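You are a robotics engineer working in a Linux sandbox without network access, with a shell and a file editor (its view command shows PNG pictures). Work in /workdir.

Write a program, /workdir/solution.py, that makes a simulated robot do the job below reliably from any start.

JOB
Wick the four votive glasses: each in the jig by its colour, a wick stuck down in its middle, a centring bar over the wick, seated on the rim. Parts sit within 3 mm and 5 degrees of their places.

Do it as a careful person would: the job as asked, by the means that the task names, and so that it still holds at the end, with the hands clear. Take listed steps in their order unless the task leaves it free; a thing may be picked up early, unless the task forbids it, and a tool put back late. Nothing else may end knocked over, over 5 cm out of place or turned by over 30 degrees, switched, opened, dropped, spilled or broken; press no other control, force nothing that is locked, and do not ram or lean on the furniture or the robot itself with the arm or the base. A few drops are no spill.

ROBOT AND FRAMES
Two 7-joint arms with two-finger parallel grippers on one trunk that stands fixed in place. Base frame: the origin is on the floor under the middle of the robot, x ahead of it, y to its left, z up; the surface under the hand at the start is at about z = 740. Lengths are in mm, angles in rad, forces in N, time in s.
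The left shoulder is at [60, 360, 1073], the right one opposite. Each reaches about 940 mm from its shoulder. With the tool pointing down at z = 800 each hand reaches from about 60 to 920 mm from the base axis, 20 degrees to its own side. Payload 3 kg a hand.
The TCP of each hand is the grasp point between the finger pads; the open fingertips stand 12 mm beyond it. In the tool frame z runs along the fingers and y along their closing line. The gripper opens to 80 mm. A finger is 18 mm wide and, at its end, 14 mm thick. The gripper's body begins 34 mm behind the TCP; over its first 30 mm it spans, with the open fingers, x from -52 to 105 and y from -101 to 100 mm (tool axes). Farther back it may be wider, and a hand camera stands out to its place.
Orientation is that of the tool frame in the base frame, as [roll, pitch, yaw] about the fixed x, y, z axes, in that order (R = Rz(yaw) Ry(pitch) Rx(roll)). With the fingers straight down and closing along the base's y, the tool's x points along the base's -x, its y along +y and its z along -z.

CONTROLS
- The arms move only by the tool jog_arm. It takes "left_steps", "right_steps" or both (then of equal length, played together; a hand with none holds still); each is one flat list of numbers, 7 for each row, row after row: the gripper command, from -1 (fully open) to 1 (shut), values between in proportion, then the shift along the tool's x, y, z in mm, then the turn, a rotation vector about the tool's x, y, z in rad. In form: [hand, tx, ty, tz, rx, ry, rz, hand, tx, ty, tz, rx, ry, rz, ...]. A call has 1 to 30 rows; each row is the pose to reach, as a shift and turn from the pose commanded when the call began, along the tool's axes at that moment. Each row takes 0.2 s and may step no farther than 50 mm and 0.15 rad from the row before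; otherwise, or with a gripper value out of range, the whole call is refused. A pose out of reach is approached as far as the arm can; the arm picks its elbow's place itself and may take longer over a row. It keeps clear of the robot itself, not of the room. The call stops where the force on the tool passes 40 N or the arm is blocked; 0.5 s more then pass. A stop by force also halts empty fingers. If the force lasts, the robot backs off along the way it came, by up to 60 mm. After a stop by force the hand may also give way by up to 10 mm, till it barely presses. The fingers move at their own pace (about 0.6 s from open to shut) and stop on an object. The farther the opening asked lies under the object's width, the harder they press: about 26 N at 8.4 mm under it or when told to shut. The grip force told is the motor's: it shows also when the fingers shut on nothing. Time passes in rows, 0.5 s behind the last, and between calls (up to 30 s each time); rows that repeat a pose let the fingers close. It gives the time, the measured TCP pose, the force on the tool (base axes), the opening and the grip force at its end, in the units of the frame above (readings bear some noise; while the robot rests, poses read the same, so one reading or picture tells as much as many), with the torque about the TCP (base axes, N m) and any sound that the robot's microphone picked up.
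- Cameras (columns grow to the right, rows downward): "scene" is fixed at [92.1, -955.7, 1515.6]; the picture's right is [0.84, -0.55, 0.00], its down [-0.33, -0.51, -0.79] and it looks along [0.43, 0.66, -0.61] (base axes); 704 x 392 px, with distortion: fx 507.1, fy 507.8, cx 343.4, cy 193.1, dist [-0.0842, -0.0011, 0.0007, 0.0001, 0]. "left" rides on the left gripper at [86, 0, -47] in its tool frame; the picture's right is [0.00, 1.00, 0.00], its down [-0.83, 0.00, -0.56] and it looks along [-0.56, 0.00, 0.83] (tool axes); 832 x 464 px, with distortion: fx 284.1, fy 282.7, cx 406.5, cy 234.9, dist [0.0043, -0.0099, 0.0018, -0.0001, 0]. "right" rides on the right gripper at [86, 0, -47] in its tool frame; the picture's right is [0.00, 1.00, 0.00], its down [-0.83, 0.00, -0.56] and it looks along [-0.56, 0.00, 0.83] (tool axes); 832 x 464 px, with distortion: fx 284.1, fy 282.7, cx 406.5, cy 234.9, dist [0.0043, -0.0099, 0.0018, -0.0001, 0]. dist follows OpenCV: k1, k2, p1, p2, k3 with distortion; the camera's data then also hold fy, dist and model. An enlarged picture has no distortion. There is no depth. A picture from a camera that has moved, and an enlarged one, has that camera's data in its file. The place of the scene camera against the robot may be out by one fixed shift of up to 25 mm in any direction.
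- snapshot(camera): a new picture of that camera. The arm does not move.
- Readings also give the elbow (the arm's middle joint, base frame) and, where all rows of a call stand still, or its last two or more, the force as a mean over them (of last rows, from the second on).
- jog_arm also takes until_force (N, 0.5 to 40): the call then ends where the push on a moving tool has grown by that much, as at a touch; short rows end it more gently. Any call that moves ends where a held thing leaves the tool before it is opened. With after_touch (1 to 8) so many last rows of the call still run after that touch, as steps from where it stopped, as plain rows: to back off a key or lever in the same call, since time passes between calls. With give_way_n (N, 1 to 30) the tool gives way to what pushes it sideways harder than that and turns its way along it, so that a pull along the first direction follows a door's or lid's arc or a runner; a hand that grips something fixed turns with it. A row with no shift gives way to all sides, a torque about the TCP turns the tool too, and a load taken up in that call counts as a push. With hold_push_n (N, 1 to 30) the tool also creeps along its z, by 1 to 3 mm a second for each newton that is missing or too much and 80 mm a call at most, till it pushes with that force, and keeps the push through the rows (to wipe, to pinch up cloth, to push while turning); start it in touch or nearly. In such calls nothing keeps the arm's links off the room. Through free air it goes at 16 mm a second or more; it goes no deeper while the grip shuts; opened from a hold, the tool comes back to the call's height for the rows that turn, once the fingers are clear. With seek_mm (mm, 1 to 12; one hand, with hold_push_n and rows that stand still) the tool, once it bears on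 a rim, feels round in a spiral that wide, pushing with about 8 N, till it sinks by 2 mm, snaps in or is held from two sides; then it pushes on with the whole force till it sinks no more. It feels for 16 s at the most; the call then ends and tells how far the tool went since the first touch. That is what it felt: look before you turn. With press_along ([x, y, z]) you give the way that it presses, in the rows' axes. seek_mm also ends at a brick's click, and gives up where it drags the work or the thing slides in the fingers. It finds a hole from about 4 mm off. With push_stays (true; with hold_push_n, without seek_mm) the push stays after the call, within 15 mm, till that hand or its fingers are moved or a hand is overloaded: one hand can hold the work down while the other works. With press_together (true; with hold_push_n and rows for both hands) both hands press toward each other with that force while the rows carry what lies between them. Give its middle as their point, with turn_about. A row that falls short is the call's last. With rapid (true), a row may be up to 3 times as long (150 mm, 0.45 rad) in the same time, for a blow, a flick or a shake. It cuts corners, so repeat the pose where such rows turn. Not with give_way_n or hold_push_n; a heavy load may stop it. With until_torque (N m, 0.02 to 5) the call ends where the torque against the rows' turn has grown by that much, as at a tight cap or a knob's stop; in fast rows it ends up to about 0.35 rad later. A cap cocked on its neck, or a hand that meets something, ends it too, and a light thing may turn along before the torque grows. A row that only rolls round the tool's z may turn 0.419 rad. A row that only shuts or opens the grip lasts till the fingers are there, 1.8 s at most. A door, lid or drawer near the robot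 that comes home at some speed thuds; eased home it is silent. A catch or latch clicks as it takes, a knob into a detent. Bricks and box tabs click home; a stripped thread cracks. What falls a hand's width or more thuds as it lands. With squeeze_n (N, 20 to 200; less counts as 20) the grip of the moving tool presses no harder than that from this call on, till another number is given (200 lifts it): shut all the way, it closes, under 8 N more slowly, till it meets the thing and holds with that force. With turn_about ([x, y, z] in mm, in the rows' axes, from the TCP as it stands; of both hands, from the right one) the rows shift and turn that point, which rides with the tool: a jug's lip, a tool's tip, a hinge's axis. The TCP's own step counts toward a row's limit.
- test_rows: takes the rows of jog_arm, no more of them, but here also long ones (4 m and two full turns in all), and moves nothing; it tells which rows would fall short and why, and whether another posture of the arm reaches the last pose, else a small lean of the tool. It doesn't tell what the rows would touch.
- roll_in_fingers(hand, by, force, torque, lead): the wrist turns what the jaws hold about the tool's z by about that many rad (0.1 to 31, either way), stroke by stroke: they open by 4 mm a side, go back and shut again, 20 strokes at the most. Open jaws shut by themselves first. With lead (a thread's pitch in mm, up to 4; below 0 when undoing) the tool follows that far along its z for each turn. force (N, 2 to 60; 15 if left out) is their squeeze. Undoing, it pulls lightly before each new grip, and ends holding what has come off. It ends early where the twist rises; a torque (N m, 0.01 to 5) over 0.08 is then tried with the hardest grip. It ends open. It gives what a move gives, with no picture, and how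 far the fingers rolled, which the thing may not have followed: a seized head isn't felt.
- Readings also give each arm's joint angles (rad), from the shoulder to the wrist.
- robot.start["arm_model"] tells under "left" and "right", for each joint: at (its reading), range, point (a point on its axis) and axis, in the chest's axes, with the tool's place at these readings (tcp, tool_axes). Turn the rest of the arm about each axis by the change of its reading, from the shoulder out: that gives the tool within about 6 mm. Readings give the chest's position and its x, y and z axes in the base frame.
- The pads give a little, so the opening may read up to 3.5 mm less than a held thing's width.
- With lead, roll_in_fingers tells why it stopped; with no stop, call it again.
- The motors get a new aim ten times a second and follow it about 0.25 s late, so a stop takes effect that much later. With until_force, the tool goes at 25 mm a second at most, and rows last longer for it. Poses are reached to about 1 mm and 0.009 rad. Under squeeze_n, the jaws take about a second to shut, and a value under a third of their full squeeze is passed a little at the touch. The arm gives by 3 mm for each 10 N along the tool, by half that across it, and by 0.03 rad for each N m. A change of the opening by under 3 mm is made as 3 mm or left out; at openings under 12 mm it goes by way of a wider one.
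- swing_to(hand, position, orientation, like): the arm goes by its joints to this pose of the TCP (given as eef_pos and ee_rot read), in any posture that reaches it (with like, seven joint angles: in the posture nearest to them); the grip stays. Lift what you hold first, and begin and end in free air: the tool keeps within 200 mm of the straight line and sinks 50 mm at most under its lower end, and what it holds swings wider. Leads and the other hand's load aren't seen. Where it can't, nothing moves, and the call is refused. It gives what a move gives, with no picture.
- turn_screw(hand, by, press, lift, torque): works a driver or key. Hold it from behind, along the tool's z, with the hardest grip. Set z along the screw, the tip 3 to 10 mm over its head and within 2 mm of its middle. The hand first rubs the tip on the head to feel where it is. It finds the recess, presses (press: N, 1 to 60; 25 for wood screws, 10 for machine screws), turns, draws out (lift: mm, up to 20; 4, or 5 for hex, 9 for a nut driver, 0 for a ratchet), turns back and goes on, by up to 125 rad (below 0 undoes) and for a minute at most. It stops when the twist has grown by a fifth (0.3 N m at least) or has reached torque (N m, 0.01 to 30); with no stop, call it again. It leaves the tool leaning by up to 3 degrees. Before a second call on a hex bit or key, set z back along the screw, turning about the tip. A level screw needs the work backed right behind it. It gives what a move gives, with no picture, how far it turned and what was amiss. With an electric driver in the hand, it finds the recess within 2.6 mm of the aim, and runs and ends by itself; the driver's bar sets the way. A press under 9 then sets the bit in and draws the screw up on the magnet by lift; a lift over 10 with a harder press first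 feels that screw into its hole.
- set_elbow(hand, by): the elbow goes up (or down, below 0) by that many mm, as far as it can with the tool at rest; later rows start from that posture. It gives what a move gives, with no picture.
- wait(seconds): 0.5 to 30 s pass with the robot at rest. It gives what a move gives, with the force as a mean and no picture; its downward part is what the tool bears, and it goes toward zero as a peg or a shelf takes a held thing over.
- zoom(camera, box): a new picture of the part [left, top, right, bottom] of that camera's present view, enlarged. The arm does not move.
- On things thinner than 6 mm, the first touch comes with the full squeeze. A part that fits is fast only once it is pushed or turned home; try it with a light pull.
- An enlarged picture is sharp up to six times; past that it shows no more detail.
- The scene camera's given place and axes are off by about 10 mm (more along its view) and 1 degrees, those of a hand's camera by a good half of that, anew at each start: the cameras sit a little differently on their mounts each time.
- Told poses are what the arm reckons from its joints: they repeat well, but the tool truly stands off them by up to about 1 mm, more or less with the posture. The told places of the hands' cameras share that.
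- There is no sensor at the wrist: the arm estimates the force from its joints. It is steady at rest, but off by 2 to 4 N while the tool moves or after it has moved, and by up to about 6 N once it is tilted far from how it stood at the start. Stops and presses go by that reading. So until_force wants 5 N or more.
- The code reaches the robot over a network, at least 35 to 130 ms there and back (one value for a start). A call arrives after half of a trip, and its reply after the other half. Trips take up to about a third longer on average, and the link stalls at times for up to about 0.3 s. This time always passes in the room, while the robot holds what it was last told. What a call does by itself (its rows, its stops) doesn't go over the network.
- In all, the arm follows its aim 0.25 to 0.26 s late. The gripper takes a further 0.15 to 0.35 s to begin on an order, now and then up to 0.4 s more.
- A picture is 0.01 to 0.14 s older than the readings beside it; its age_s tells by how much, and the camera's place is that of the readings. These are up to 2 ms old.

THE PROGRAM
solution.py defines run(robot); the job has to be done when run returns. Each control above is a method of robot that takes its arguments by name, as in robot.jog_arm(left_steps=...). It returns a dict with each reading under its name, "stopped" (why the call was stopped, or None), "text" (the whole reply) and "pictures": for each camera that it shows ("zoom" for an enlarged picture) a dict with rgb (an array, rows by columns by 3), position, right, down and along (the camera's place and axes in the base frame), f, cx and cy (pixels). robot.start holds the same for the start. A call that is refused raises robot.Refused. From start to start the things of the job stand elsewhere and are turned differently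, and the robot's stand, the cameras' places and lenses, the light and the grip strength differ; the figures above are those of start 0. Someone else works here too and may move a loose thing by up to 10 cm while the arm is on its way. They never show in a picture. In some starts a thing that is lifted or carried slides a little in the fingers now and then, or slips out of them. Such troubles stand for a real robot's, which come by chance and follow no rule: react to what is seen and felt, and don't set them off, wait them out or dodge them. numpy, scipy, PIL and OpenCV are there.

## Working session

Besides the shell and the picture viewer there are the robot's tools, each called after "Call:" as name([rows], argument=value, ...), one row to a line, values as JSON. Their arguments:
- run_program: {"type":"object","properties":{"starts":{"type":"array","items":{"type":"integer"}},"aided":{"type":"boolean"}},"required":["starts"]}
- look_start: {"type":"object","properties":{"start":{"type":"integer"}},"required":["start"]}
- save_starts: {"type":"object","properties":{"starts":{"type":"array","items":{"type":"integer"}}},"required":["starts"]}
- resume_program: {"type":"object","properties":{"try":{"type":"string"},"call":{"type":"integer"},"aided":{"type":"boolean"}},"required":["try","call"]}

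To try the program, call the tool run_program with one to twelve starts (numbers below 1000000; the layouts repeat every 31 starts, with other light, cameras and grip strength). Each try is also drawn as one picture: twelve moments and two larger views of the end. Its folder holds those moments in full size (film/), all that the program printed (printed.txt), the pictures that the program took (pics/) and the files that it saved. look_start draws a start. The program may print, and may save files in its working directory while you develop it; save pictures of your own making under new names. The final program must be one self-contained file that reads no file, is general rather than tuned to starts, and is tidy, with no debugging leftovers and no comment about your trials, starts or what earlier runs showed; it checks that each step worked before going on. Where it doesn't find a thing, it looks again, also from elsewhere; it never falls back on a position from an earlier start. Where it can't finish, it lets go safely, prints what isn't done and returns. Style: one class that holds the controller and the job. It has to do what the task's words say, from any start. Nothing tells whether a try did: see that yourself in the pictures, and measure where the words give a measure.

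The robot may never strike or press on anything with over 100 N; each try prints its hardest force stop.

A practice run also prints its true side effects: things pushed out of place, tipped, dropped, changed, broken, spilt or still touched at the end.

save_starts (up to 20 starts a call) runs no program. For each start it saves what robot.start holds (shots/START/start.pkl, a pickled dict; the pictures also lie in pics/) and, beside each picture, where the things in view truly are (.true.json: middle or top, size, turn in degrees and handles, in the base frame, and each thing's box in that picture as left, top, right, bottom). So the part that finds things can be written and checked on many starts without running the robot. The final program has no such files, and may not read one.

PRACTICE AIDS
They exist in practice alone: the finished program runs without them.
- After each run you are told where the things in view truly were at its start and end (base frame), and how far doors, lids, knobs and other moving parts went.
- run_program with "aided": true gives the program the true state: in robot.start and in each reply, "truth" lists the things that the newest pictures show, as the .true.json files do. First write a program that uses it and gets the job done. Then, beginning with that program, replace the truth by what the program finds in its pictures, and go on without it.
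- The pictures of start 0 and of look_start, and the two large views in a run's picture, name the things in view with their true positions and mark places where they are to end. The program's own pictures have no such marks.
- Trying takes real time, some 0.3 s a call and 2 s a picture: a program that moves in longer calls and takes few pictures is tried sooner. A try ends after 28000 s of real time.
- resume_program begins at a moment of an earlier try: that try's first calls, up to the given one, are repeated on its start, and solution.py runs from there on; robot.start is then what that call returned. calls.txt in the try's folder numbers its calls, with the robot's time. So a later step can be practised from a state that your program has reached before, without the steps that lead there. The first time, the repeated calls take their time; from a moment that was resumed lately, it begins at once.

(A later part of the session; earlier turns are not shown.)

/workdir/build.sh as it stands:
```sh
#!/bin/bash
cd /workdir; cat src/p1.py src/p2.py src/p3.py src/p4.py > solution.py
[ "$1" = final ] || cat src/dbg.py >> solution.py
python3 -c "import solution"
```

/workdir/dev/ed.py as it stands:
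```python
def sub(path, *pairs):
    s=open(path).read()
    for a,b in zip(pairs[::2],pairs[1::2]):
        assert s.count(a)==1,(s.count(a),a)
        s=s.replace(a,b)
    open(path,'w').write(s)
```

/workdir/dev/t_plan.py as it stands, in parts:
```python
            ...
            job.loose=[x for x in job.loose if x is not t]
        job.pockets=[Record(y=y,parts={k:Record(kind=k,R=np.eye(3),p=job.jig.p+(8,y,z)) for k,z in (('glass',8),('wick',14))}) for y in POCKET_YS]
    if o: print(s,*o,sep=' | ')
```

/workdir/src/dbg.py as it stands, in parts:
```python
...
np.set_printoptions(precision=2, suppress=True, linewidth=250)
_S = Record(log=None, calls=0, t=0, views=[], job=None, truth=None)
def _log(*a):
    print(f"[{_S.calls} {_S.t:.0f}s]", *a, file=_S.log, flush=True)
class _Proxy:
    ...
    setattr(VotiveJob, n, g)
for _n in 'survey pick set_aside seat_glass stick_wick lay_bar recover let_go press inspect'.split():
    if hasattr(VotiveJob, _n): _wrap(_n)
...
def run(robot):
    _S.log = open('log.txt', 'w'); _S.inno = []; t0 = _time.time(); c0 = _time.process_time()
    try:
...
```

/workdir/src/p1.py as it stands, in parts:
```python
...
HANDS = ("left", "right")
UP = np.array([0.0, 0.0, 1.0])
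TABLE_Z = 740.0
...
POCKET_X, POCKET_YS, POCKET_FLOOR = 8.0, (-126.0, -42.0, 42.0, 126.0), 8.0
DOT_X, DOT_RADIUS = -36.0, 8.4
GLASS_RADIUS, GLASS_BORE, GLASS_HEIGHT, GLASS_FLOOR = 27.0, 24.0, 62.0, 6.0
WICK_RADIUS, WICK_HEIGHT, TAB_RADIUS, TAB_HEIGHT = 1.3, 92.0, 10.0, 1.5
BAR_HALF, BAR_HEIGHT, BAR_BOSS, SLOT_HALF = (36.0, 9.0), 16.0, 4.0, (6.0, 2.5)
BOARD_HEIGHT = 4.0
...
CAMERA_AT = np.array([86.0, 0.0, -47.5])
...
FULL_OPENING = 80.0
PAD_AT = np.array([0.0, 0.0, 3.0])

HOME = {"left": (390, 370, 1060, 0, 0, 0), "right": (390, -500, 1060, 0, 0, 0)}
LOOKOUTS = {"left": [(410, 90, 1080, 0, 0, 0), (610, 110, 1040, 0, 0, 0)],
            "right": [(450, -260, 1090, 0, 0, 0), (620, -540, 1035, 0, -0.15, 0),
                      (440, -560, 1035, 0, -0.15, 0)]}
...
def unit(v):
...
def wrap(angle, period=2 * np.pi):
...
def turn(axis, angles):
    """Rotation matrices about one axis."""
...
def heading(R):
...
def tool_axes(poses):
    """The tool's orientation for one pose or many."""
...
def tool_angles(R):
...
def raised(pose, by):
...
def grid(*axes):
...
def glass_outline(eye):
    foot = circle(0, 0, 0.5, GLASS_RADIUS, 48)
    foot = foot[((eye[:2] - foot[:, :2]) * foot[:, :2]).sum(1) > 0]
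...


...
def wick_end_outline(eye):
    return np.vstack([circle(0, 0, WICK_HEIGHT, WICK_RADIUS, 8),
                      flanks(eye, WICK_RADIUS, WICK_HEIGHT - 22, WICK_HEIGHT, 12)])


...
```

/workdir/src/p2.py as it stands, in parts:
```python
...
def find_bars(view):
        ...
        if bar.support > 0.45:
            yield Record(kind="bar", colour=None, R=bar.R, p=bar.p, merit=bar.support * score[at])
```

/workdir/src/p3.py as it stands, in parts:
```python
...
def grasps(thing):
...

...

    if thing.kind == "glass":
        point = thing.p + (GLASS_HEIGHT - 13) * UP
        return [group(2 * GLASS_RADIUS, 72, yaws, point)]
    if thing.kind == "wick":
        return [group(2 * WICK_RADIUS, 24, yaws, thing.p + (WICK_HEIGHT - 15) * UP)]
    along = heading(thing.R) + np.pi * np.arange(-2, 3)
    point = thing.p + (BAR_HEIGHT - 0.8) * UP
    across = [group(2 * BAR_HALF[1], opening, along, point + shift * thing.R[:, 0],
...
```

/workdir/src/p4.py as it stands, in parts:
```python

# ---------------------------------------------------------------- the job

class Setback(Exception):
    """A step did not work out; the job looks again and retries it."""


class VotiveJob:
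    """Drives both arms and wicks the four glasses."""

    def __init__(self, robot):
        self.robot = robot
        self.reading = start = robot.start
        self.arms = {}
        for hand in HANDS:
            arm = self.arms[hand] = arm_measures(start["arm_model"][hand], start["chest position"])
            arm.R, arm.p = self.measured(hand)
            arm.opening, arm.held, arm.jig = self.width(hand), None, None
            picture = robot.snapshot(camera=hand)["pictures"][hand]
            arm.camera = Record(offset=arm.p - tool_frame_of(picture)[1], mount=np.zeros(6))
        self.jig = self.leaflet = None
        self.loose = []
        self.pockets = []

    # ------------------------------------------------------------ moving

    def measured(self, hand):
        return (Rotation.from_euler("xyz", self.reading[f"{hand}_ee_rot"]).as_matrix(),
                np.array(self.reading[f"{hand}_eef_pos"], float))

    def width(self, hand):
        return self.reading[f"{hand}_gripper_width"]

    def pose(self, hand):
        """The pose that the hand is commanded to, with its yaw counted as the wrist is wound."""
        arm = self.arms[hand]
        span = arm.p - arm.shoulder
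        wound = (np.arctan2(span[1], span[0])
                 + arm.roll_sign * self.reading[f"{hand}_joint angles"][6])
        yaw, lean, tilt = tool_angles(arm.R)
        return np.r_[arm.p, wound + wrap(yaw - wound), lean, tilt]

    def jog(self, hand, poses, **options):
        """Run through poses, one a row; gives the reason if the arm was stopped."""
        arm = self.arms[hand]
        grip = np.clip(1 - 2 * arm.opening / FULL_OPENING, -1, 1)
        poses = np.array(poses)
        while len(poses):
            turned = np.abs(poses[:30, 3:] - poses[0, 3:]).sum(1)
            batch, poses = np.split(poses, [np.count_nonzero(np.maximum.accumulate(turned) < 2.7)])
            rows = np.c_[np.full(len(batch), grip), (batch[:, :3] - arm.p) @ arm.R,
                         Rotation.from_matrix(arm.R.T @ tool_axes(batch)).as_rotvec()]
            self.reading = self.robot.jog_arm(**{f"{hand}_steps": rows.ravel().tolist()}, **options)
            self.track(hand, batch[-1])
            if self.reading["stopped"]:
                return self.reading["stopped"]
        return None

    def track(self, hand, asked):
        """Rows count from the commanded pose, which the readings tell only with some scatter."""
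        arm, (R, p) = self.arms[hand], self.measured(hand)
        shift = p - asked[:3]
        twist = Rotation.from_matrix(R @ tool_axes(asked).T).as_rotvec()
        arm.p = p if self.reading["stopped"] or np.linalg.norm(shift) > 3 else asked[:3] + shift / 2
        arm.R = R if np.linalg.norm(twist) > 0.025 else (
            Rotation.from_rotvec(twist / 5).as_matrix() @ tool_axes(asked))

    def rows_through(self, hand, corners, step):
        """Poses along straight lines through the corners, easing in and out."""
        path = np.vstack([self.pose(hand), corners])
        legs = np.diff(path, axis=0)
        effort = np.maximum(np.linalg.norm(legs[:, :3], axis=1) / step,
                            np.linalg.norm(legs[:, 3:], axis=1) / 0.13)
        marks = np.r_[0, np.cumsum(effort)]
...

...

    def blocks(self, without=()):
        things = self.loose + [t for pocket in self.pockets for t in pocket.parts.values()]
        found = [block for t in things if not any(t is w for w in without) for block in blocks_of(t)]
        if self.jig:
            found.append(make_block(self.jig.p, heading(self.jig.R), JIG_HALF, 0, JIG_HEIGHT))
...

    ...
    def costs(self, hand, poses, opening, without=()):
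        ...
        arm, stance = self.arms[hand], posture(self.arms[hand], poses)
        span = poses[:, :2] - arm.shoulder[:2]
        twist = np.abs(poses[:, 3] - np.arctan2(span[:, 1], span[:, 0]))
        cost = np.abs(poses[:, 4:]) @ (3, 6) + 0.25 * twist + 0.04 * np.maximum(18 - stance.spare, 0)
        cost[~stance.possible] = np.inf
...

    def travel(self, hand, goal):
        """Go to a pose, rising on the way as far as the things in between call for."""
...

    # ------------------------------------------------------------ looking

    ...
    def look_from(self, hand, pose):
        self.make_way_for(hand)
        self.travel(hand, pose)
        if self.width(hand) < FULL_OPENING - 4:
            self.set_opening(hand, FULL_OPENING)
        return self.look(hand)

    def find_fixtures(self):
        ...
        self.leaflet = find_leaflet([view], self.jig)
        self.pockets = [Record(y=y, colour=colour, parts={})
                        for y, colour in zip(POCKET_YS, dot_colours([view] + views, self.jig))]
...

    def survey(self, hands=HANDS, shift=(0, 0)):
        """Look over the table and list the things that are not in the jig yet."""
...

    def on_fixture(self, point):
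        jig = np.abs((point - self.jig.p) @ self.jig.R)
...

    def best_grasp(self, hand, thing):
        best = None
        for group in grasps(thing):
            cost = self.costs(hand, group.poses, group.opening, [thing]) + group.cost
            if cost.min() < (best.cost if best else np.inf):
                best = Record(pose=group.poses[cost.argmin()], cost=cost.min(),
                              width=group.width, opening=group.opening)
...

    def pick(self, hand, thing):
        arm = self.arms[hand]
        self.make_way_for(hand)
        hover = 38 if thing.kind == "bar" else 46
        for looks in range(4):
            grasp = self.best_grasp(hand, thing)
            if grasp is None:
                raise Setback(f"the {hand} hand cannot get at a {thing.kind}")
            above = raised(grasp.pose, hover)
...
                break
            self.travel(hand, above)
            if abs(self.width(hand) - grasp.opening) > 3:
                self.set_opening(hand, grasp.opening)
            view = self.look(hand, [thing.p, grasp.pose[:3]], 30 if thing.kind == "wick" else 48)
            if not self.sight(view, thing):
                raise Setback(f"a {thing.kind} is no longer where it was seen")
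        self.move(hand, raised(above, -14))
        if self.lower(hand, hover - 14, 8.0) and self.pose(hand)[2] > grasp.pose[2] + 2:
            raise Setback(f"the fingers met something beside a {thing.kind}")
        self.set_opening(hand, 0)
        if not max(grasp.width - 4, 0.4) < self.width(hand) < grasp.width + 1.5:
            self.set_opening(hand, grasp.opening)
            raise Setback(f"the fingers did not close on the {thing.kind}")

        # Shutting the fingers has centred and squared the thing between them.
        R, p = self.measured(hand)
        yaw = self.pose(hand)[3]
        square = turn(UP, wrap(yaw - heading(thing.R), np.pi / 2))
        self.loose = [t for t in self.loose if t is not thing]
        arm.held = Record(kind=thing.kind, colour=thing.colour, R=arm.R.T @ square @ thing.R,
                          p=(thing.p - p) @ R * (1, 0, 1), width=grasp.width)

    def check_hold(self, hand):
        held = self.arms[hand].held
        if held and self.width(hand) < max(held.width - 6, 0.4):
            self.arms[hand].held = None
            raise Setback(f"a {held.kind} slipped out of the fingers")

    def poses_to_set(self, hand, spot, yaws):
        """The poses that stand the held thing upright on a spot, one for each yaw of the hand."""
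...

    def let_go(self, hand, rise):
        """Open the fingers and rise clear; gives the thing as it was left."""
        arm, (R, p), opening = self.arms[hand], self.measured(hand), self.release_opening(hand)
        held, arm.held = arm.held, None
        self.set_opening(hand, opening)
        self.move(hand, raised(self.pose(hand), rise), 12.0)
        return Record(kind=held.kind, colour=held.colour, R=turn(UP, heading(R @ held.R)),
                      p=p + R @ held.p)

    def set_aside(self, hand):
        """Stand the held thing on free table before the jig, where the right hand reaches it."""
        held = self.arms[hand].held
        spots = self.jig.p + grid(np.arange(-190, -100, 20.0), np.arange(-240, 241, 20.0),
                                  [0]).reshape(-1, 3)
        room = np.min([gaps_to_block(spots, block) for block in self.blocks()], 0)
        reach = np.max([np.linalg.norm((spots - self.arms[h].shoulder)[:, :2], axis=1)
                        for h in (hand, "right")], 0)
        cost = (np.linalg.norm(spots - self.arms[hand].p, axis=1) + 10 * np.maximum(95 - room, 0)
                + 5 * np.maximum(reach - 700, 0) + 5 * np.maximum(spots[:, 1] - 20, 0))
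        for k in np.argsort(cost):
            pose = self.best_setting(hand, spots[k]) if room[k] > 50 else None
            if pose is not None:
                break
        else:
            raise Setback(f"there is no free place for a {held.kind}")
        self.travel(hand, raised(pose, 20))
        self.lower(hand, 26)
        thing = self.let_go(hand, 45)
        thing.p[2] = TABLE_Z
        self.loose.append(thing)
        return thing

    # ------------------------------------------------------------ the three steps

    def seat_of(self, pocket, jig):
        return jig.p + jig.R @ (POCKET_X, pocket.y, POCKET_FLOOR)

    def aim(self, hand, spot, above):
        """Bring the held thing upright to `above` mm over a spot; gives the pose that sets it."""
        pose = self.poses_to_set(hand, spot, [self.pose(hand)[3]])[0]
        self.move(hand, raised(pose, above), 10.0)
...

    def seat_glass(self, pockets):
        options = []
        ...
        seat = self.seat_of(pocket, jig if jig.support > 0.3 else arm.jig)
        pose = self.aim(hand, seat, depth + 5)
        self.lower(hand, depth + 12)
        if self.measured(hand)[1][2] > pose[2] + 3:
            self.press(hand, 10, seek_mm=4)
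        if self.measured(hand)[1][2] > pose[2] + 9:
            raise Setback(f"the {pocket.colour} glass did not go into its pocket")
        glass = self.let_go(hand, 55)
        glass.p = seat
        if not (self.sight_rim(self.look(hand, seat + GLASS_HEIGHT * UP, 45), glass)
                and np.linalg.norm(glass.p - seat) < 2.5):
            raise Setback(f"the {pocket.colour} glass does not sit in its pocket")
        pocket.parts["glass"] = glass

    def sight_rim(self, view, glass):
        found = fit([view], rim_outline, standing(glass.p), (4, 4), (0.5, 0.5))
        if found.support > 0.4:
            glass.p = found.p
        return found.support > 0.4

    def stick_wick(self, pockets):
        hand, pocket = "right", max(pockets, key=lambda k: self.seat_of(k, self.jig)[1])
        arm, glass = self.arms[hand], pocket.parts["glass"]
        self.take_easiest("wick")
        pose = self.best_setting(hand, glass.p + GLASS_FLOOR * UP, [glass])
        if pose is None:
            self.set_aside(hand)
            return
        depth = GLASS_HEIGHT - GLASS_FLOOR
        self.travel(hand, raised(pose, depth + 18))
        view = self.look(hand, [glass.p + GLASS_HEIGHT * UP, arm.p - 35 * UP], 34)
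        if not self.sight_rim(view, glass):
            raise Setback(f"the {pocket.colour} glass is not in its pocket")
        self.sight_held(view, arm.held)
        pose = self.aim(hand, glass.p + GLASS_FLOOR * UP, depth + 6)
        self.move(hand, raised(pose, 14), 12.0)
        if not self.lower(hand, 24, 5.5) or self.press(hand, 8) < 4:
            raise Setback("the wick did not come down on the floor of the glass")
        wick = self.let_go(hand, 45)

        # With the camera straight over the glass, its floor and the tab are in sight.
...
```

```bash
cd /workdir; cp src/p4.py dev/p4_old.py; python3 - <<'EOF'
import sys; sys.path.insert(0,'dev')
from ed import sub
sub('src/p1.py','foot = circle(0, 0, 0.5, GLASS_RADIUS, 48)','foot = circle(0, 0, GLASS_HEEL, GLASS_RADIUS, 48)',
'GLASS_RADIUS, GLASS_BORE, GLASS_HEIGHT, GLASS_FLOOR = 27.0, 24.0, 62.0, 6.0','GLASS_RADIUS, GLASS_BORE, GLASS_HEIGHT, GLASS_FLOOR, GLASS_HEEL = 27.0, 24.0, 62.0, 6.0, 3.0',
'''circle(0, 0, WICK_HEIGHT, WICK_RADIUS, 8),
                      flanks(eye, WICK_RADIUS, WICK_HEIGHT - 22, WICK_HEIGHT, 12)])''','''circle(0, 0, WICK_HEIGHT, WICK_RADIUS, 16),
                      flanks(eye, WICK_RADIUS, WICK_HEIGHT - 14, WICK_HEIGHT, 10)])''')
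sub('src/p3.py','(GLASS_HEIGHT - 13)','(GLASS_HEIGHT - 17)','(WICK_HEIGHT - 15)','(WICK_HEIGHT - 18)','(BAR_HEIGHT - 0.8)','(BAR_HEIGHT - 1.2)')
old=open('dev/p4_old.py').read()
def part(a,b): return old[old.index(a):old.index(b)]
new='''

# ---------------------------------------------------------------- the job

class Setback(Exception):
    """A step did not work out; `near` is where a thing has to be looked for because of it."""

    def __init__(self, reason, near=None):
        super().__init__(reason)
        self.near = near


class VotiveJob:
    """Drives both arms and wicks the four glasses."""

    def __init__(self, robot):
        self.robot = robot
        self.reading = start = robot.start
        self.arms = {}
        for hand in HANDS:
            arm = self.arms[hand] = arm_measures(start["arm_model"][hand], start["chest position"])
            arm.R, arm.p = self.measured(hand)
            arm.opening, arm.rows, arm.held, arm.jig = self.width(hand), [], None, None
            picture = robot.snapshot(camera=hand)["pictures"][hand]
            arm.camera = Record(offset=arm.p - tool_frame_of(picture)[1], mount=np.zeros(6))
        self.rows_per_call = 20
        self.jig = self.leaflet = None
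        self.loose, self.pockets, self.board = [], [], []

    # ------------------------------------------------------------ moving
    # The add_ methods queue rows of [pose, opening] for a hand, and `go` runs them.

'''+part('    def measured(','    def pose(')+'''    def pose(self, hand):
        """Where the hand's queue ends, with the yaw counted as the wrist is wound."""
        arm = self.arms[hand]
        if arm.rows:
            return arm.rows[-1][:6].copy()
        span = arm.p - arm.shoulder
        wound = (np.arctan2(span[1], span[0])
                 + arm.roll_sign * self.reading[f"{hand}_joint angles"][6])
        yaw, lean, tilt = tool_angles(arm.R)
        return np.r_[arm.p, wound + wrap(yaw - wound), lean, tilt]

    def add_move(self, hand, corners, step=20.0):
        """Go along straight lines through the corners, by up to `step` mm a row."""
        arm, path = self.arms[hand], np.vstack([self.pose(hand), corners])
        legs = np.diff(path, axis=0)
        marks = np.r_[0, np.cumsum(np.maximum(np.linalg.norm(legs[:, :3], axis=1) / step,
                                              np.linalg.norm(legs[:, 3:], axis=1) / 0.13))]
        for at in np.linspace(0, marks[-1], int(np.ceil(marks[-1] - 0.01)) + 1)[1:]:
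            arm.rows.append(np.r_[[np.interp(at, marks, column) for column in path.T], arm.opening])

    def add_rest(self, hand, count=1):
        self.arms[hand].rows += [np.r_[self.pose(hand), self.arms[hand].opening]] * count

    def add_grip(self, hand, opening):
        self.arms[hand].opening = opening
        self.add_rest(hand)

    def go(self, hand, **options):
        """Run the queued rows; tells whether they ended early at a touch that was felt for."""
        arm = self.arms[hand]
        rows, arm.rows = np.array(arm.rows), []
        for batch in np.array_split(rows, -(-len(rows) // self.rows_per_call)):
            stopped = self.jog(hand, batch, options)
            self.check_hold(hand)
            if stopped and "until_force" in options:
                return True
            if stopped:
                raise Setback(f"the {hand} arm was stopped: {stopped}")
        if "hold_push_n" not in options and np.linalg.norm(arm.p - rows[-1, :3]) > 8:
            raise Setback(f"the {hand} arm fell short")
        return False

    def jog(self, hand, rows, options):
        arm = self.arms[hand]
        steps = np.c_[np.clip(1 - 2 * rows[:, 6] / FULL_OPENING, -1, 1),
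                      (rows[:, :3] - arm.p) @ arm.R,
                      Rotation.from_matrix(arm.R.T @ tool_axes(rows)).as_rotvec()].round(5)
        try:
            self.reading = self.robot.jog_arm(**{f"{hand}_steps": steps.ravel().tolist()}, **options)
        except self.robot.Refused as refusal:
            self.reading = self.robot.wait(seconds=0.5)
            arm.R, arm.p = self.measured(hand)
            raise Setback(f"a move of the {hand} arm was refused: {refusal}") from refusal
        self.track(hand, rows[-1, :6])
        return self.reading["stopped"]

'''+part('    def track(','    def rows_through(')+'''    def lower(self, hand, depth, force=7.0, step=3.0):
        """Go on straight down, at most by `depth`; tells whether something was touched."""
        self.add_move(hand, raised(self.pose(hand), -depth), step)
        return self.go(hand, until_force=force)

    def press(self, hand, force, rows, **options):
        """Push straight down for so many rows; gives the push that is felt at the end."""
        self.add_rest(hand, rows)
        self.go(hand, hold_push_n=force, press_along=(-self.arms[hand].R[2]).tolist(), **options)
        return self.reading[f"{hand}_contact_force"][2]

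    def await_fingers(self, hand):
        opening = self.arms[hand].opening
        for _ in range(3):
            if (self.reading[f"{hand}_gripper_force"] > 10 if opening == 0
                    else abs(self.width(hand) - opening) < 3.5):
                return
            self.add_rest(hand)
            self.go(hand)

    def set_opening(self, hand, opening):
        self.add_grip(hand, opening)
        self.go(hand)
        self.await_fingers(hand)

'''+part('    def blocks(','    def travel(')+'''    def travel(self, hand, goal, opening=None):
        """Go to a pose, rising on the way as far as the things in between call for."""
        arm, start, goal = self.arms[hand], self.pose(hand), np.array(goal, float)
        opening = arm.opening if opening is None else opening
        if np.abs(goal - start) @ (1, 1, 1, 50, 50, 50) + abs(opening - arm.opening) < 3:
            return
        distance = np.linalg.norm(goal[:2] - start[:2])
        count = 3 + int(max(distance / 10, np.linalg.norm(goal[3:] - start[3:]) / 0.08))
        path, needed = np.linspace(start, goal, count), np.zeros(count)
        if not arm.held and distance > 30:
            path[:, 2] = np.maximum(path[:, 2], TABLE_Z + WICK_HEIGHT + 40)
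        low = np.arange(count)
        for _ in range(60):
            gaps = self.clearance(hand, path[low], max(opening, self.width(hand)), held=arm.held)
            low, gaps = low[gaps < 15], gaps[gaps < 15]
            if not len(low):
                break
            path[low, 2] += np.maximum(16 - gaps, 4)
            needed[low] = path[low, 2]
        apart = np.abs(np.subtract.outer(*[np.linspace(0, distance, count)] * 2))
        path[:, 2] = np.maximum(path[:, 2], (needed - 0.4 * np.maximum(apart - 20, 0)).max(1))
        if path[0, 2] > start[2] + 3:
            self.add_move(hand, path[0], 25.0)
            self.add_rest(hand)
        arm.opening = opening
        self.add_move(hand, path, 46.0)
        self.add_move(hand, goal, 32.0)
        self.add_rest(hand)
        self.go(hand)
        self.await_fingers(hand)

    def make_way_for(self, hand):
        other = HANDS[1 - HANDS.index(hand)]
        if np.linalg.norm(self.arms[other].p - HOME[other][:3]) > 10:
            self.travel(other, HOME[other])

'''+part('    # ------------------------------------------------------------ looking','    def survey(')+'''    def placed(self):
        return [thing for pocket in self.pockets for thing in pocket.parts.values()]

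    def lacking(self):
        """The kinds of which not all four are known."""
        kinds = [thing.kind for thing in self.loose + self.placed()]
        return [kind for kind in FINDERS if kinds.count(kind) < len(POCKET_YS)]

    def take_stock(self, views):
        """Add the likeliest of the things in some views to the loose ones, till none is lacking."""
        found = []
        for view, kind in itertools.product(views, self.lacking()):
            for thing in FINDERS[kind](view):
                thing.merit *= np.sqrt(scale_at(view, thing.p))
                found.append(thing)
        new = []
        for thing in sorted(found, key=lambda t: -t.merit):
            twins = [t for t in new + self.loose if t.kind == thing.kind
                     and np.linalg.norm((t.p - thing.p)[:2]) < (40 if t.kind == "glass" else 16)]
            if twins:
                twins[0].merit += thing.merit
            elif not self.on_fixture(thing.p):
                new.append(thing)
        for thing in sorted(new, key=lambda t: -t.merit):
            alike = [t for t in self.loose + self.placed()
                     if (t.kind, t.colour) == (thing.kind, thing.colour)]
            if len(alike) < (1 if thing.colour else len(POCKET_YS)):
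                self.loose.append(thing)

    def survey(self):
        """Look over the table, and again from elsewhere, till all the things are found."""
        for shift in ((0, 0, 0), (-90, 110, -60), (50, -130, -60)):
            for hand in HANDS:
                if self.lacking() and (hand == "right" or "glass" in self.lacking() or any(shift)):
                    self.take_stock([self.look_from(hand, np.add(pose, (*shift, 0, 0, 0)))
                                     for pose in LOOKOUTS[hand]])

    def search(self, near):
        """Look for what is lacking round a point."""
        hand = min(HANDS, key=lambda h: np.linalg.norm(self.arms[h].p - near))
        shoulder = self.arms[hand].shoulder[:2]
        span = near[:2] - shoulder
        for swing in (0, 1.2):
            yaw = np.arctan2(span[1], span[0]) + swing
            at = shoulder + unit(span) * min(np.linalg.norm(span) - 30, 700)
            if self.lacking():
                self.take_stock([self.look_from(hand, (*at, TABLE_Z + 220, yaw, 0, 0))])

'''+part('    def on_fixture(','    def pick(')+'''    def pick(self, hand, thing):
        """Hover over a loose thing, measure it from close by and take it."""
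        self.make_way_for(hand)
        hover = 38 if thing.kind == "bar" else 48
        for looks in range(4):
            grasp = self.best_grasp(hand, thing)
            if grasp is None:
                raise Setback(f"the {hand} hand cannot get at a {thing.kind}")
            above = raised(grasp.pose, hover)
            if looks and np.abs((above - self.pose(hand)) * (1, 1, 1, 30, 30, 30)).max() < 7:
                break
            self.travel(hand, above, grasp.opening)
            view = self.look(hand, [thing.p, grasp.pose[:3]], 30 if thing.kind == "wick" else 48)
            if not self.sight(view, thing):
                self.forget(thing)
                raise Setback(f"a {thing.kind} is no longer where it was seen", thing.p)
        self.add_move(hand, raised(above, -12))
        self.seize(hand, thing, grasp)

    def pick_again(self, hand, pocket, kind):
        """Take hold of a part where it sits in the jig."""
        thing = pocket.parts[kind]
        grasp = self.best_grasp(hand, thing, pocket.parts.values())
        if grasp is None:
            raise Setback(f"the {hand} hand cannot get at the {kind} at the {pocket.colour} pocket")
        self.make_way_for(hand)
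        self.travel(hand, raised(grasp.pose, 44), grasp.opening)
        self.seize(hand, thing, grasp)

    def seize(self, hand, thing, grasp):
        arm = self.arms[hand]
        self.forget(thing)
        self.add_move(hand, grasp.pose, 12.0)
        self.set_opening(hand, 0)
        if not max(grasp.width - 4, 0.4) < self.width(hand) < grasp.width + 1.5:
            self.set_opening(hand, grasp.opening)
            raise Setback(f"the fingers did not close on the {thing.kind}", thing.p)

        # Shutting the fingers has centred and squared the thing between them.
        R, p = self.measured(hand)
        yaw, lean, _ = self.pose(hand)[3:]
        quarters = np.round((heading(thing.R) - yaw) / (np.pi / 2))
        arm.held = Record(kind=thing.kind, colour=thing.colour, width=grasp.width,
                          R=tool_axes([0, 0, 0, 0, lean, 0]).T @ turn(UP, quarters * np.pi / 2),
                          p=(thing.p - p) @ R * (1, 0, 1))

    def forget(self, thing):
        self.loose = [t for t in self.loose if t is not thing]
        for pocket in self.pockets:
            pocket.parts = {kind: t for kind, t in pocket.parts.items() if t is not thing}

    def check_hold(self, hand):
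        arm = self.arms[hand]
        if arm.held and self.width(hand) < max(arm.held.width - 6, 0.4):
            kind, arm.held = arm.held.kind, None
            raise Setback(f"a {kind} slipped out of the fingers", arm.p)

'''+part('    def poses_to_set(','    def let_go(')+'''    def let_go(self, hand, rise):
        """Open the fingers and rise clear; gives the thing as it was left."""
        arm, (R, p) = self.arms[hand], self.measured(hand)
        self.add_grip(hand, self.release_opening(hand))
        held, arm.held = arm.held, None
        self.add_move(hand, raised(self.pose(hand), 6))
        self.add_move(hand, raised(self.pose(hand), rise - 6), 25.0)
        self.go(hand)
        return Record(kind=held.kind, colour=held.colour, R=turn(UP, heading(R @ held.R)),
                      p=p + R @ held.p, merit=1.0)

    def set_aside(self, hand):
        """Stand the held thing on free table before the jig, where the right hand reaches it."""
        held = self.arms[hand].held
        spots = self.jig.p + grid(np.arange(-210, -100, 20.0), np.arange(-300, 241, 20.0),
                                  [0]).reshape(-1, 3)
        room = np.min([gaps_to_block(spots, block) for block in self.blocks()], 0)
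        reach = np.max([np.linalg.norm((spots - self.arms[h].shoulder)[:, :2], axis=1)
                        for h in (hand, "right")], 0)
        cost = (np.linalg.norm(spots - self.arms[hand].p, axis=1) + 10 * np.maximum(80 - room, 0)
                + 5 * np.maximum(reach - 700, 0) + 5 * np.maximum(spots[:, 1] - 20, 0))
        facing = heading(self.jig.R) if held.kind == "bar" else None
        for k in np.argsort(cost):
            pose = self.best_setting(hand, spots[k], facing=facing) if room[k] > 45 else None
            if pose is not None:
                break
        else:
            raise Setback(f"there is no free place for a {held.kind}")
        self.travel(hand, raised(pose, 25))
        self.lower(hand, 33)
        thing = self.let_go(hand, 48)
        thing.p[2] = TABLE_Z
        self.loose.append(thing)

    # ------------------------------------------------------------ the steps

    def seat_of(self, pocket, jig):
        return jig.p + jig.R @ (POCKET_X, pocket.y, POCKET_FLOOR)

    def aim(self, hand, spot, above, step=10.0):
        """Queue the held thing upright to `above` mm over a spot; gives the pose that sets it."""
        pose = self.poses_to_set(hand, spot, [self.pose(hand)[3]])[0]
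        self.add_move(hand, raised(pose, above), step)
        return pose

    def take_easiest(self, kind):
        options = [(self.best_grasp("right", t), t) for t in self.loose if t.kind == kind]
        options = [(grasp.cost + t.p[0] / 1000, t) for grasp, t in options if grasp]
        if not options:
            raise Setback(f"no {kind} was found within reach")
        self.pick("right", min(options, key=lambda option: option[0])[1])

    def sight_rim(self, view, glass):
        found = fit([view], rim_outline, standing(glass.p), (4, 4), (0.7, 0.7))
        if found.support > 0.4:
            glass.p = found.p
        return found.support > 0.4

'''+part('    def seat_glass(','        pose = self.aim(hand, seat, depth + 5)')+'''        pose = self.aim(hand, seat, depth + 5)
        self.go(hand)
        self.lower(hand, depth + 12)
        if self.measured(hand)[1][2] > pose[2] + 3:
            self.press(hand, 10, 8, seek_mm=4)
        if self.measured(hand)[1][2] > pose[2] + 9:
            raise Setback(f"the {pocket.colour} glass did not go into its pocket")
        glass = self.let_go(hand, 55)
        glass.p = seat
        if not (self.sight_rim(self.look(hand, seat + GLASS_HEIGHT * UP, 45), glass)
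                and np.linalg.norm(glass.p - seat) < 2.5):
            raise Setback(f"the {pocket.colour} glass does not sit in its pocket", seat)
        pocket.parts["glass"] = glass
        pocket.stage += 1

    def stand_wick(self, pockets):
        """Stand a wick lightly in the middle of a glass, or shift one that stands off it."""
        hand, pocket = "right", pockets[-1]
        arm, glass = self.arms[hand], pocket.parts["glass"]
        floor, depth = GLASS_FLOOR * UP, GLASS_HEIGHT - GLASS_FLOOR
        if "wick" in pocket.parts:
            self.pick_again(hand, pocket, "wick")
            self.add_move(hand, raised(self.pose(hand), 8))
            self.aim(hand, glass.p + floor, 8)
        else:
            self.take_easiest("wick")
            pose = self.best_setting(hand, glass.p + floor, [glass])
            if pose is None:
                self.set_aside(hand)
                return
            self.travel(hand, raised(pose, depth + 20))
            view = self.look(hand, [glass.p + GLASS_HEIGHT * UP, arm.p - 35 * UP], 34)
            if not self.sight_rim(view, glass):
                raise Setback(f"the {pocket.colour} glass is not in its pocket")
            self.sight_held(view, arm.held)
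            pose = self.aim(hand, glass.p + floor, depth + 12)
            self.add_move(hand, raised(pose, 14), 12.0)
        self.go(hand)
        if not self.lower(hand, 24, 5.5):
            raise Setback("the wick did not come down on the floor of the glass")
        wick = pocket.parts["wick"] = self.let_go(hand, 45)

        # With the camera straight over the glass, its floor and the tab are in sight.
        over = np.r_[0, 0, 0, self.pose(hand)[3], -0.3, 0]
        over[:3] = glass.p + 215 * UP - tool_axes(over) @ CAMERA_AT
        self.travel(hand, over)
        view = self.look(hand, glass.p + GLASS_HEIGHT * UP, 36)
        self.sight_rim(view, glass)
        tab = fit([view], tab_outline, standing(glass.p + floor), (14, 14), (0.7, 0.7))
        if tab.support < 0.5:
            self.forget(wick)
            raise Setback(f"no wick stands in the {pocket.colour} glass", glass.p)
        wick.p = tab.p
        pocket.stage += np.linalg.norm(tab.x) < 1.8

    def stick_wick(self, pockets):
        """Press a wick's tab firmly onto the floor, and see that it has stayed in the middle."""
        hand, pocket = "right", pockets[-1]
        glass = pocket.parts["glass"]
        self.pick_again(hand, pocket, "wick")
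        unloaded = self.reading[f"{hand}_contact_force"][2]
        pressed = any(self.press(hand, WICK_PRESS, 6) - unloaded > WICK_PRESS - 4 for _ in range(3))
        wick = pocket.parts["wick"] = self.let_go(hand, 48)
        view = self.look(hand, [glass.p + GLASS_HEIGHT * UP, wick.p + WICK_HEIGHT * UP], 30)
        self.sight_rim(view, glass)
        end = fit([view], wick_end_outline, standing(glass.p + GLASS_FLOOR * UP), (6, 6), (0.4, 0.4))
        wick.p = end.p
        pocket.stage += int(pressed) if np.linalg.norm(end.x) < 2.4 else -1

    def bring_bars_near(self):
        """Bars that can only be reached with a slanting hand are laid nearer to the jig."""
        for bar in [t for t in self.loose if t.kind == "bar"]:
            grasp = self.best_grasp("right", bar, self.loose)
            if grasp and not suits_laying(grasp.width, grasp.pose) and self.best_grasp("right", bar):
                self.pick("right", bar)
                self.set_aside("right")

    def lay_bar(self, pockets):
        """Thread a bar over a wick and seat it on the rim, or right one that lies askew."""
        hand, pocket = "right", pockets[-1]
        arm, glass, wick = self.arms[hand], pocket.parts["glass"], pocket.parts["wick"]
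        rest, square = (GLASS_HEIGHT - BAR_BOSS) * UP, heading(self.jig.R)
        if "bar" in pocket.parts:
            self.pick_again(hand, pocket, "bar")
            self.add_move(hand, raised(self.pose(hand), 8))
            yaw = self.pose(hand)[3]
            pose = self.poses_to_set(hand, glass.p + rest, [yaw + wrap(square - yaw, np.pi)])[0]
            self.add_move(hand, raised(pose, 8), 5.0)
            self.go(hand)
        else:
            self.take_easiest("bar")
            pose = self.best_setting(hand, glass.p + rest, [glass, wick], square)
            if pose is None or not suits_laying(arm.held.width, pose):
                self.set_aside(hand)
                return
            depth = GLASS_FLOOR + WICK_HEIGHT - rest[2]
            self.travel(hand, raised(pose, depth + 16))
            self.sight_held(self.look(hand, [glass.p + rest, arm.p], 38), arm.held)
            pose = self.aim(hand, glass.p + rest, depth + 7, 5.0)
            if self.lower(hand, 25, 7.0, 5.0):
                raise Setback("the wick did not pass through the bar")
        seated = any(self.press(hand, BAR_PRESS, 7) > BAR_PRESS / 2 for _ in range(3))
        if not seated or abs(self.measured(hand)[1][2] - pose[2]) > 8:
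            raise Setback("the bar did not come down on the rim")
        bar = pocket.parts["bar"] = self.let_go(hand, 54)
        bar.p[2] = glass.p[2] + rest[2]
        pocket.stage += self.bar_sits(self.look(hand, [bar.p, wick.p + WICK_HEIGHT * UP], 42), pocket)

    def bar_sits(self, view, pocket):
        glass, bar = pocket.parts["glass"], pocket.parts["bar"]
        return bool(self.sight_rim(view, glass) and self.sight(view, bar, 5)
                    and np.linalg.norm((bar.p - glass.p)[:2]) < 2.2
                    and abs(wrap(heading(bar.R) - heading(self.jig.R), np.pi)) < 0.06)

    def inspect(self):
        """Withdraw the hand and check all four from above."""
        seats = np.array([self.seat_of(pocket, self.jig) for pocket in self.pockets])
        self.travel("right", (*(seats.mean(0) + (-40, -40, 230)), 0, 0, 0))
        view = self.look("right", seats + GLASS_HEIGHT * UP, 45)
        for pocket in self.pockets:
            if pocket.stage == len(STAGES) and not self.bar_sits(view, pocket):
                pocket.stage -= 1

    # ------------------------------------------------------------ the whole

    def recover(self, setback):
        for hand, arm in self.arms.items():
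            arm.rows = []
            if arm.p[2] < TABLE_Z + 130:
                self.add_move(hand, raised(self.pose(hand), 40), 15.0)
                self.go(hand)
            if arm.held:
                self.set_aside(hand)
        if setback.near is not None:
            self.search(setback.near)
        self.survey()

    def work(self):
        self.find_fixtures()
        self.survey()
        self.board = [t.p - BOARD_HEIGHT * UP for t in self.loose if t.kind == "wick"]
        steps = (self.seat_glass, self.stand_wick, self.stick_wick, self.lay_bar)
        setbacks, last = 0, None
        for _ in range(50):
            try:
                if last:
                    self.recover(last)
                    last = None
                stage = min(pocket.stage for pocket in self.pockets)
                if stage == len(STAGES):
                    self.inspect()
                    if all(pocket.stage == len(STAGES) for pocket in self.pockets):
                        return
                    continue
                if stage == 2 and self.rows_per_call > 8:
                    self.bring_bars_near()
                    self.rows_per_call = 8
                steps[stage]([pocket for pocket in self.pockets if pocket.stage == stage])
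            except Setback as setback:
                setbacks, last = setbacks + 1, setback
                if setbacks > 8:
                    raise
                print(f"Trying again: {setback}.")

    def run(self):
        try:
            self.work()
        except (Setback, self.robot.Refused) as trouble:
            print(f"Giving up: {trouble}.")
        for pocket in self.pockets:
            if pocket.stage < len(STAGES):
                print(f"Not done at the {pocket.colour} pocket: {', '.join(STAGES[pocket.stage:])}.")


def run(robot):
    VotiveJob(robot).run()
'''
open('src/p4.py','w').write(new)
sub('src/p4.py',
'''        things = self.loose + [t for pocket in self.pockets for t in pocket.parts.values()]
        found = [block for t in things if not any(t is w for w in without) for block in blocks_of(t)]
''','''        found = [block for t in self.loose + self.placed() if not any(t is w for w in without)
                 for block in blocks_of(t)]
        found += [make_block(p, 0, (0, 0), 42, BOARD_HEIGHT) for p in self.board]
''',
'''        span = poses[:, :2] - arm.shoulder[:2]
        twist = np.abs(poses[:, 3] - np.arctan2(span[:, 1], span[:, 0]))
''','''        twist = np.abs(stance.roll - 0.4 * np.mean(arm.roll_range))
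''',
'''        self.travel(hand, pose)
        if self.width(hand) < FULL_OPENING - 4:
            self.set_opening(hand, FULL_OPENING)
        return self.look(hand)
''','''        poses = raised(np.array(pose, float), np.arange(0, 200, 10))
        free = self.clearance(hand, poses, FULL_OPENING) > 15
        self.travel(hand, poses[free.argmax()], FULL_OPENING)
        return self.look(hand)
''',
'def best_grasp(self, hand, thing):','def best_grasp(self, hand, thing, without=()):',
'group.opening, [thing]) + group.cost','group.opening, [thing, *without]) + group.cost',
'''        for group in grasps(thing):
''','''        for group in grasps(thing):
            if best and group.cost > best.cost - 0.25:
                continue
''')
sub('src/p1.py','PAD_AT = np.array([0.0, 0.0, 3.0])\n','''PAD_AT = np.array([0.0, 0.0, 3.0])

STAGES = ("glass in the jig", "wick in the glass", "wick stuck down", "bar on the rim")
WICK_PRESS, BAR_PRESS = 13.0, 11.0
''')
sub('src/p2.py','''            yield Record(kind="bar", colour=None, R=bar.R, p=bar.p, merit=bar.support * score[at])
''','''            yield Record(kind="bar", colour=None, R=bar.R, p=bar.p, merit=bar.support * score[at])


FINDERS = {"glass": find_glasses, "wick": find_wicks, "bar": find_bars}
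''')
open('src/p3.py','a').write('''

def suits_laying(width, pose):
    """Whether a bar held so can be seated without the fingertips meeting the rim."""
    return width <= 2 * BAR_HALF[1] and abs(pose[4]) < 0.2
''')
sub('src/dbg.py',"'survey pick set_aside seat_glass stick_wick lay_bar recover let_go press inspect'","'survey search pick pick_again set_aside seat_glass stand_wick stick_wick lay_bar recover let_go inspect'",
"    _S.log = open('log.txt', 'w');","""    if 'truth' in robot.start:   # practice with aid: leave out the firm wick press, which makes the simulator crawl
        _p = VotiveJob.press
        VotiveJob.press = lambda s, h, f, n, **k: _p(s, h, 1.5, 2) + f if f == WICK_PRESS else _p(s, h, f, n, **k)
    _S.log = open('log.txt', 'w');""",
'''print(f"[{_S.calls} {_S.t:.0f}s]", *a,''','''print(f"[{_S.calls} {_S.t:.1f}s r{_time.time() - _S.t0:.0f}]", *a,''',
"job=None, truth=None)","job=None, truth=None, t0=_time.time())")
EOF
./build.sh; sed -i 's/job.pockets=\[Record(y=y,parts/job.pockets=[Record(y=y,stage=0,parts/' dev/t_plan.py; python3 dev/t_plan.py
```

```text
5 | glass w54 y-50 l22 t0 0.0s sp24 c10
6 | bar w72 y-21 l22 t0 0.0s sp19 c19
7 | bar w18 y-16 l28 t0 0.1s sp9 c11
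8 | bar w18 y78 l0 t-8 0.1s sp14 c20
12 | bar w18 y13 l28 t0 0.1s sp10 c11
14 | bar w18 y83 l0 t-12 0.1s sp12 c20
15 | bar w72 y-1 l25 t0 0.0s sp5 c14
16 | glass w54 y-40 l28 t0 0.0s sp15 c24
19 | bar w18 y-70 l12 t12 0.1s sp3 c20
24 | bar w72 y-43 l28 t0 0.0s sp3 c10 | bar w18 y56 l0 t-8 0.1s sp8 c20
26 | bar w72 y141 l-40 t0 0.0s sp3 c17
27 | glass w54 y-30 l35 t0 0.0s sp4 c9
29 | bar w18 y-77 l0 t8 0.1s sp15 c20
```

Call:
run_program(starts=[6,26], aided=true)

```text
start 6: the program crashed; ended at 33 s after 24 calls; force stops 0; side effects: none; picture: runs/016_start6/film.png
truly, at the start (base frame, mm): green votive glass middle [675.0, 212.0, 771.0], turned 166.0 degrees; votive wick middle [472.0, -434.0, 790.0], turned -122.0 degrees; centring bar middle [479.0, -721.0, 748.0], turned -158.0 degrees; pink votive glass middle [579.0, 72.0, 771.0], turned 21.0 degrees; votive wick middle [518.0, -463.0, 790.0], turned -122.0 degrees; centring bar middle [612.0, -688.0, 748.0], turned -114.0 degrees; blue votive glass middle [539.0, 173.0, 771.0], turned 49.0 degrees; votive wick middle [564.0, -491.0, 790.0], turned -122.0 degrees; centring bar middle [682.0, -627.0, 748.0], turned 99.0 degrees; yellow votive glass middle [605.0, -16.0, 771.0], turned -179.0 degrees; votive wick middle [610.0, -520.0, 790.0], turned -122.0 degrees; centring bar middle [869.0, -598.0, 748.0], turned -111.0 degrees; leaflet middle [857.0, -187.0, 873.0], turned -81.0 degrees; release board middle [540.0, -477.0, 742.0], turned -122.0 degrees
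truly, at the end (base frame, mm): green votive glass middle [675.0, 212.0, 771.0], turned 166.0 degrees; votive wick middle [472.0, -434.0, 790.0], turned -122.0 degrees; centring bar middle [479.0, -721.0, 748.0], turned -158.0 degrees; pink votive glass middle [579.0, 72.0, 771.0], turned 21.0 degrees; votive wick middle [518.0, -463.0, 790.0], turned -122.0 degrees; centring bar middle [612.0, -688.0, 748.0], turned -114.0 degrees; blue votive glass middle [539.0, 173.0, 771.0], turned 49.0 degrees; votive wick middle [564.0, -491.0, 790.0], turned -122.0 degrees; centring bar middle [682.0, -627.0, 748.0], turned 99.0 degrees; yellow votive glass middle [605.0, -16.0, 771.0], turned -179.0 degrees; votive wick middle [610.0, -520.0, 790.0], turned -122.0 degrees; centring bar middle [869.0, -598.0, 748.0], turned -111.0 degrees; release board middle [540.0, -477.0, 742.0], turned -122.0 degrees; leaflet middle [857.0, -187.0, 873.0], turned -81.0 degrees
Traceback (most recent call last):
  File "solution.py", line 1436, in run
    _S.job = VotiveJob(_Proxy(robot)); _S.job.run()
                                       ~~~~~~~~~~^^
  File "solution.py", line 1347, in run
    self.work()
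    ~~~~~~~~~^^
  File "solution.py", line 1329, in work
    stage = min(pocket.stage for pocket in self.pockets)
  File "solution.py", line 1329, in <genexpr>
    stage = min(pocket.stage for pocket in self.pockets)
                ^^^^^^^^^^^^
AttributeError: 'types.SimpleNamespace' object has no attribute 'stage'

start 26: the program crashed; ended at 47 s after 31 calls; force stops 0; side effects: none; picture: runs/016_start26/film.png
truly, at the start (base frame, mm): green votive glass middle [720.0, 123.0, 771.0], turned 27.0 degrees; votive wick middle [600.0, -573.0, 790.0], turned -90.0 degrees; centring bar middle [447.0, -584.0, 748.0], turned -5.0 degrees; pink votive glass middle [431.0, -66.0, 771.0], turned -33.0 degrees; votive wick middle [654.0, -573.0, 790.0], turned -90.0 degrees; centring bar middle [632.0, -658.0, 748.0], turned -4.0 degrees; blue votive glass middle [550.0, -36.0, 771.0], turned -80.0 degrees; votive wick middle [708.0, -573.0, 790.0], turned -90.0 degrees; centring bar middle [731.0, -667.0, 748.0], turned -94.0 degrees; yellow votive glass middle [641.0, -4.0, 771.0], turned 3.0 degrees; votive wick middle [762.0, -573.0, 790.0], turned -90.0 degrees; centring bar middle [851.0, -753.0, 748.0], turned 51.0 degrees; leaflet middle [823.0, -307.0, 873.0], turned -91.0 degrees; release board middle [680.0, -573.0, 742.0], turned -90.0 degrees
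truly, at the end (base frame, mm): green votive glass middle [720.0, 123.0, 771.0], turned 27.0 degrees; votive wick middle [600.0, -573.0, 790.0], turned -90.0 degrees; centring bar middle [447.0, -584.0, 748.0], turned -5.0 degrees; pink votive glass middle [431.0, -66.0, 771.0], turned -33.0 degrees; votive wick middle [654.0, -573.0, 790.0], turned -90.0 degrees; centring bar middle [632.0, -658.0, 748.0], turned -4.0 degrees; blue votive glass middle [550.0, -36.0, 771.0], turned -80.0 degrees; votive wick middle [708.0, -573.0, 790.0], turned -90.0 degrees; centring bar middle [731.0, -667.0, 748.0], turned -94.0 degrees; yellow votive glass middle [641.0, -4.0, 771.0], turned 3.0 degrees; votive wick middle [762.0, -573.0, 790.0], turned -90.0 degrees; centring bar middle [851.0, -753.0, 748.0], turned 51.0 degrees; release board middle [680.0, -573.0, 742.0], turned -90.0 degrees
Traceback (most recent call last):
  File "solution.py", line 1436, in run
    _S.job = VotiveJob(_Proxy(robot)); _S.job.run()
                                       ~~~~~~~~~~^^
  File "solution.py", line 1347, in run
    self.work()
    ~~~~~~~~~^^
  File "solution.py", line 1329, in work
    stage = min(pocket.stage for pocket in self.pockets)
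  File "solution.py", line 1329, in <genexpr>
    stage = min(pocket.stage for pocket in self.pockets)
                ^^^^^^^^^^^^
AttributeError: 'types.SimpleNamespace' object has no attribute 'stage'
```

```bash
cd /workdir; sed -i 's/Record(y=y, colour=colour, parts={})/Record(y=y, colour=colour, stage=0, parts={})/' src/p4.py; ./build.sh; grep -h "found\|calib" runs/016_start26/log.txt | cut -c1-500; python3 -m pyflakes solution.py 2>&1 | head
```

```text
[5 4.1s r10] calib [4] [-0.11  0.11 -2.26] [ 0.4  -0.12 -0.09] jig [ 617.01 -302.72  740.  ] 0.15 sup 0.82
[11 13.4s r27] calib [3, 4, 3] [ 2.04  0.86 -3.53] [ 0.94 -0.49  0.25] jig [ 612.46 -303.62  740.  ] -0.39 sup 0.95
[20 28.9s r53] calib [4, 3, 4] [-3.96  1.89  1.25] [-0.48  0.13 -0.08] jig [ 613.22 -302.49  740.  ] 0.52 sup 0.93
[31 46.6s r86] found bar[ 736.32 -664.32  740.  ]0.57 bar[ 561.69 -383.37  740.  ]0.50 bar[ 561.29 -358.07  740.  ]0.26 bar[ 560.86 -318.41  740.  ]0.25 blueglass[551.07 -37.54 740.  ]1.09 yellowglass[641.57  -4.59 740.  ]1.06 greenglass[719.1  122.77 740.  ]0.76 pinkglass[432.36 -66.43 740.  ]0.54 wick[ 766.11 -569.4   744.  ]1.27 wick[ 658.13 -569.14  744.  ]1.27 wick[ 712.25 -569.61  744.  ]1.70 wick[ 597.97 -574.32  744.  ]1.61
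python3.13: No module named pyflakes
```

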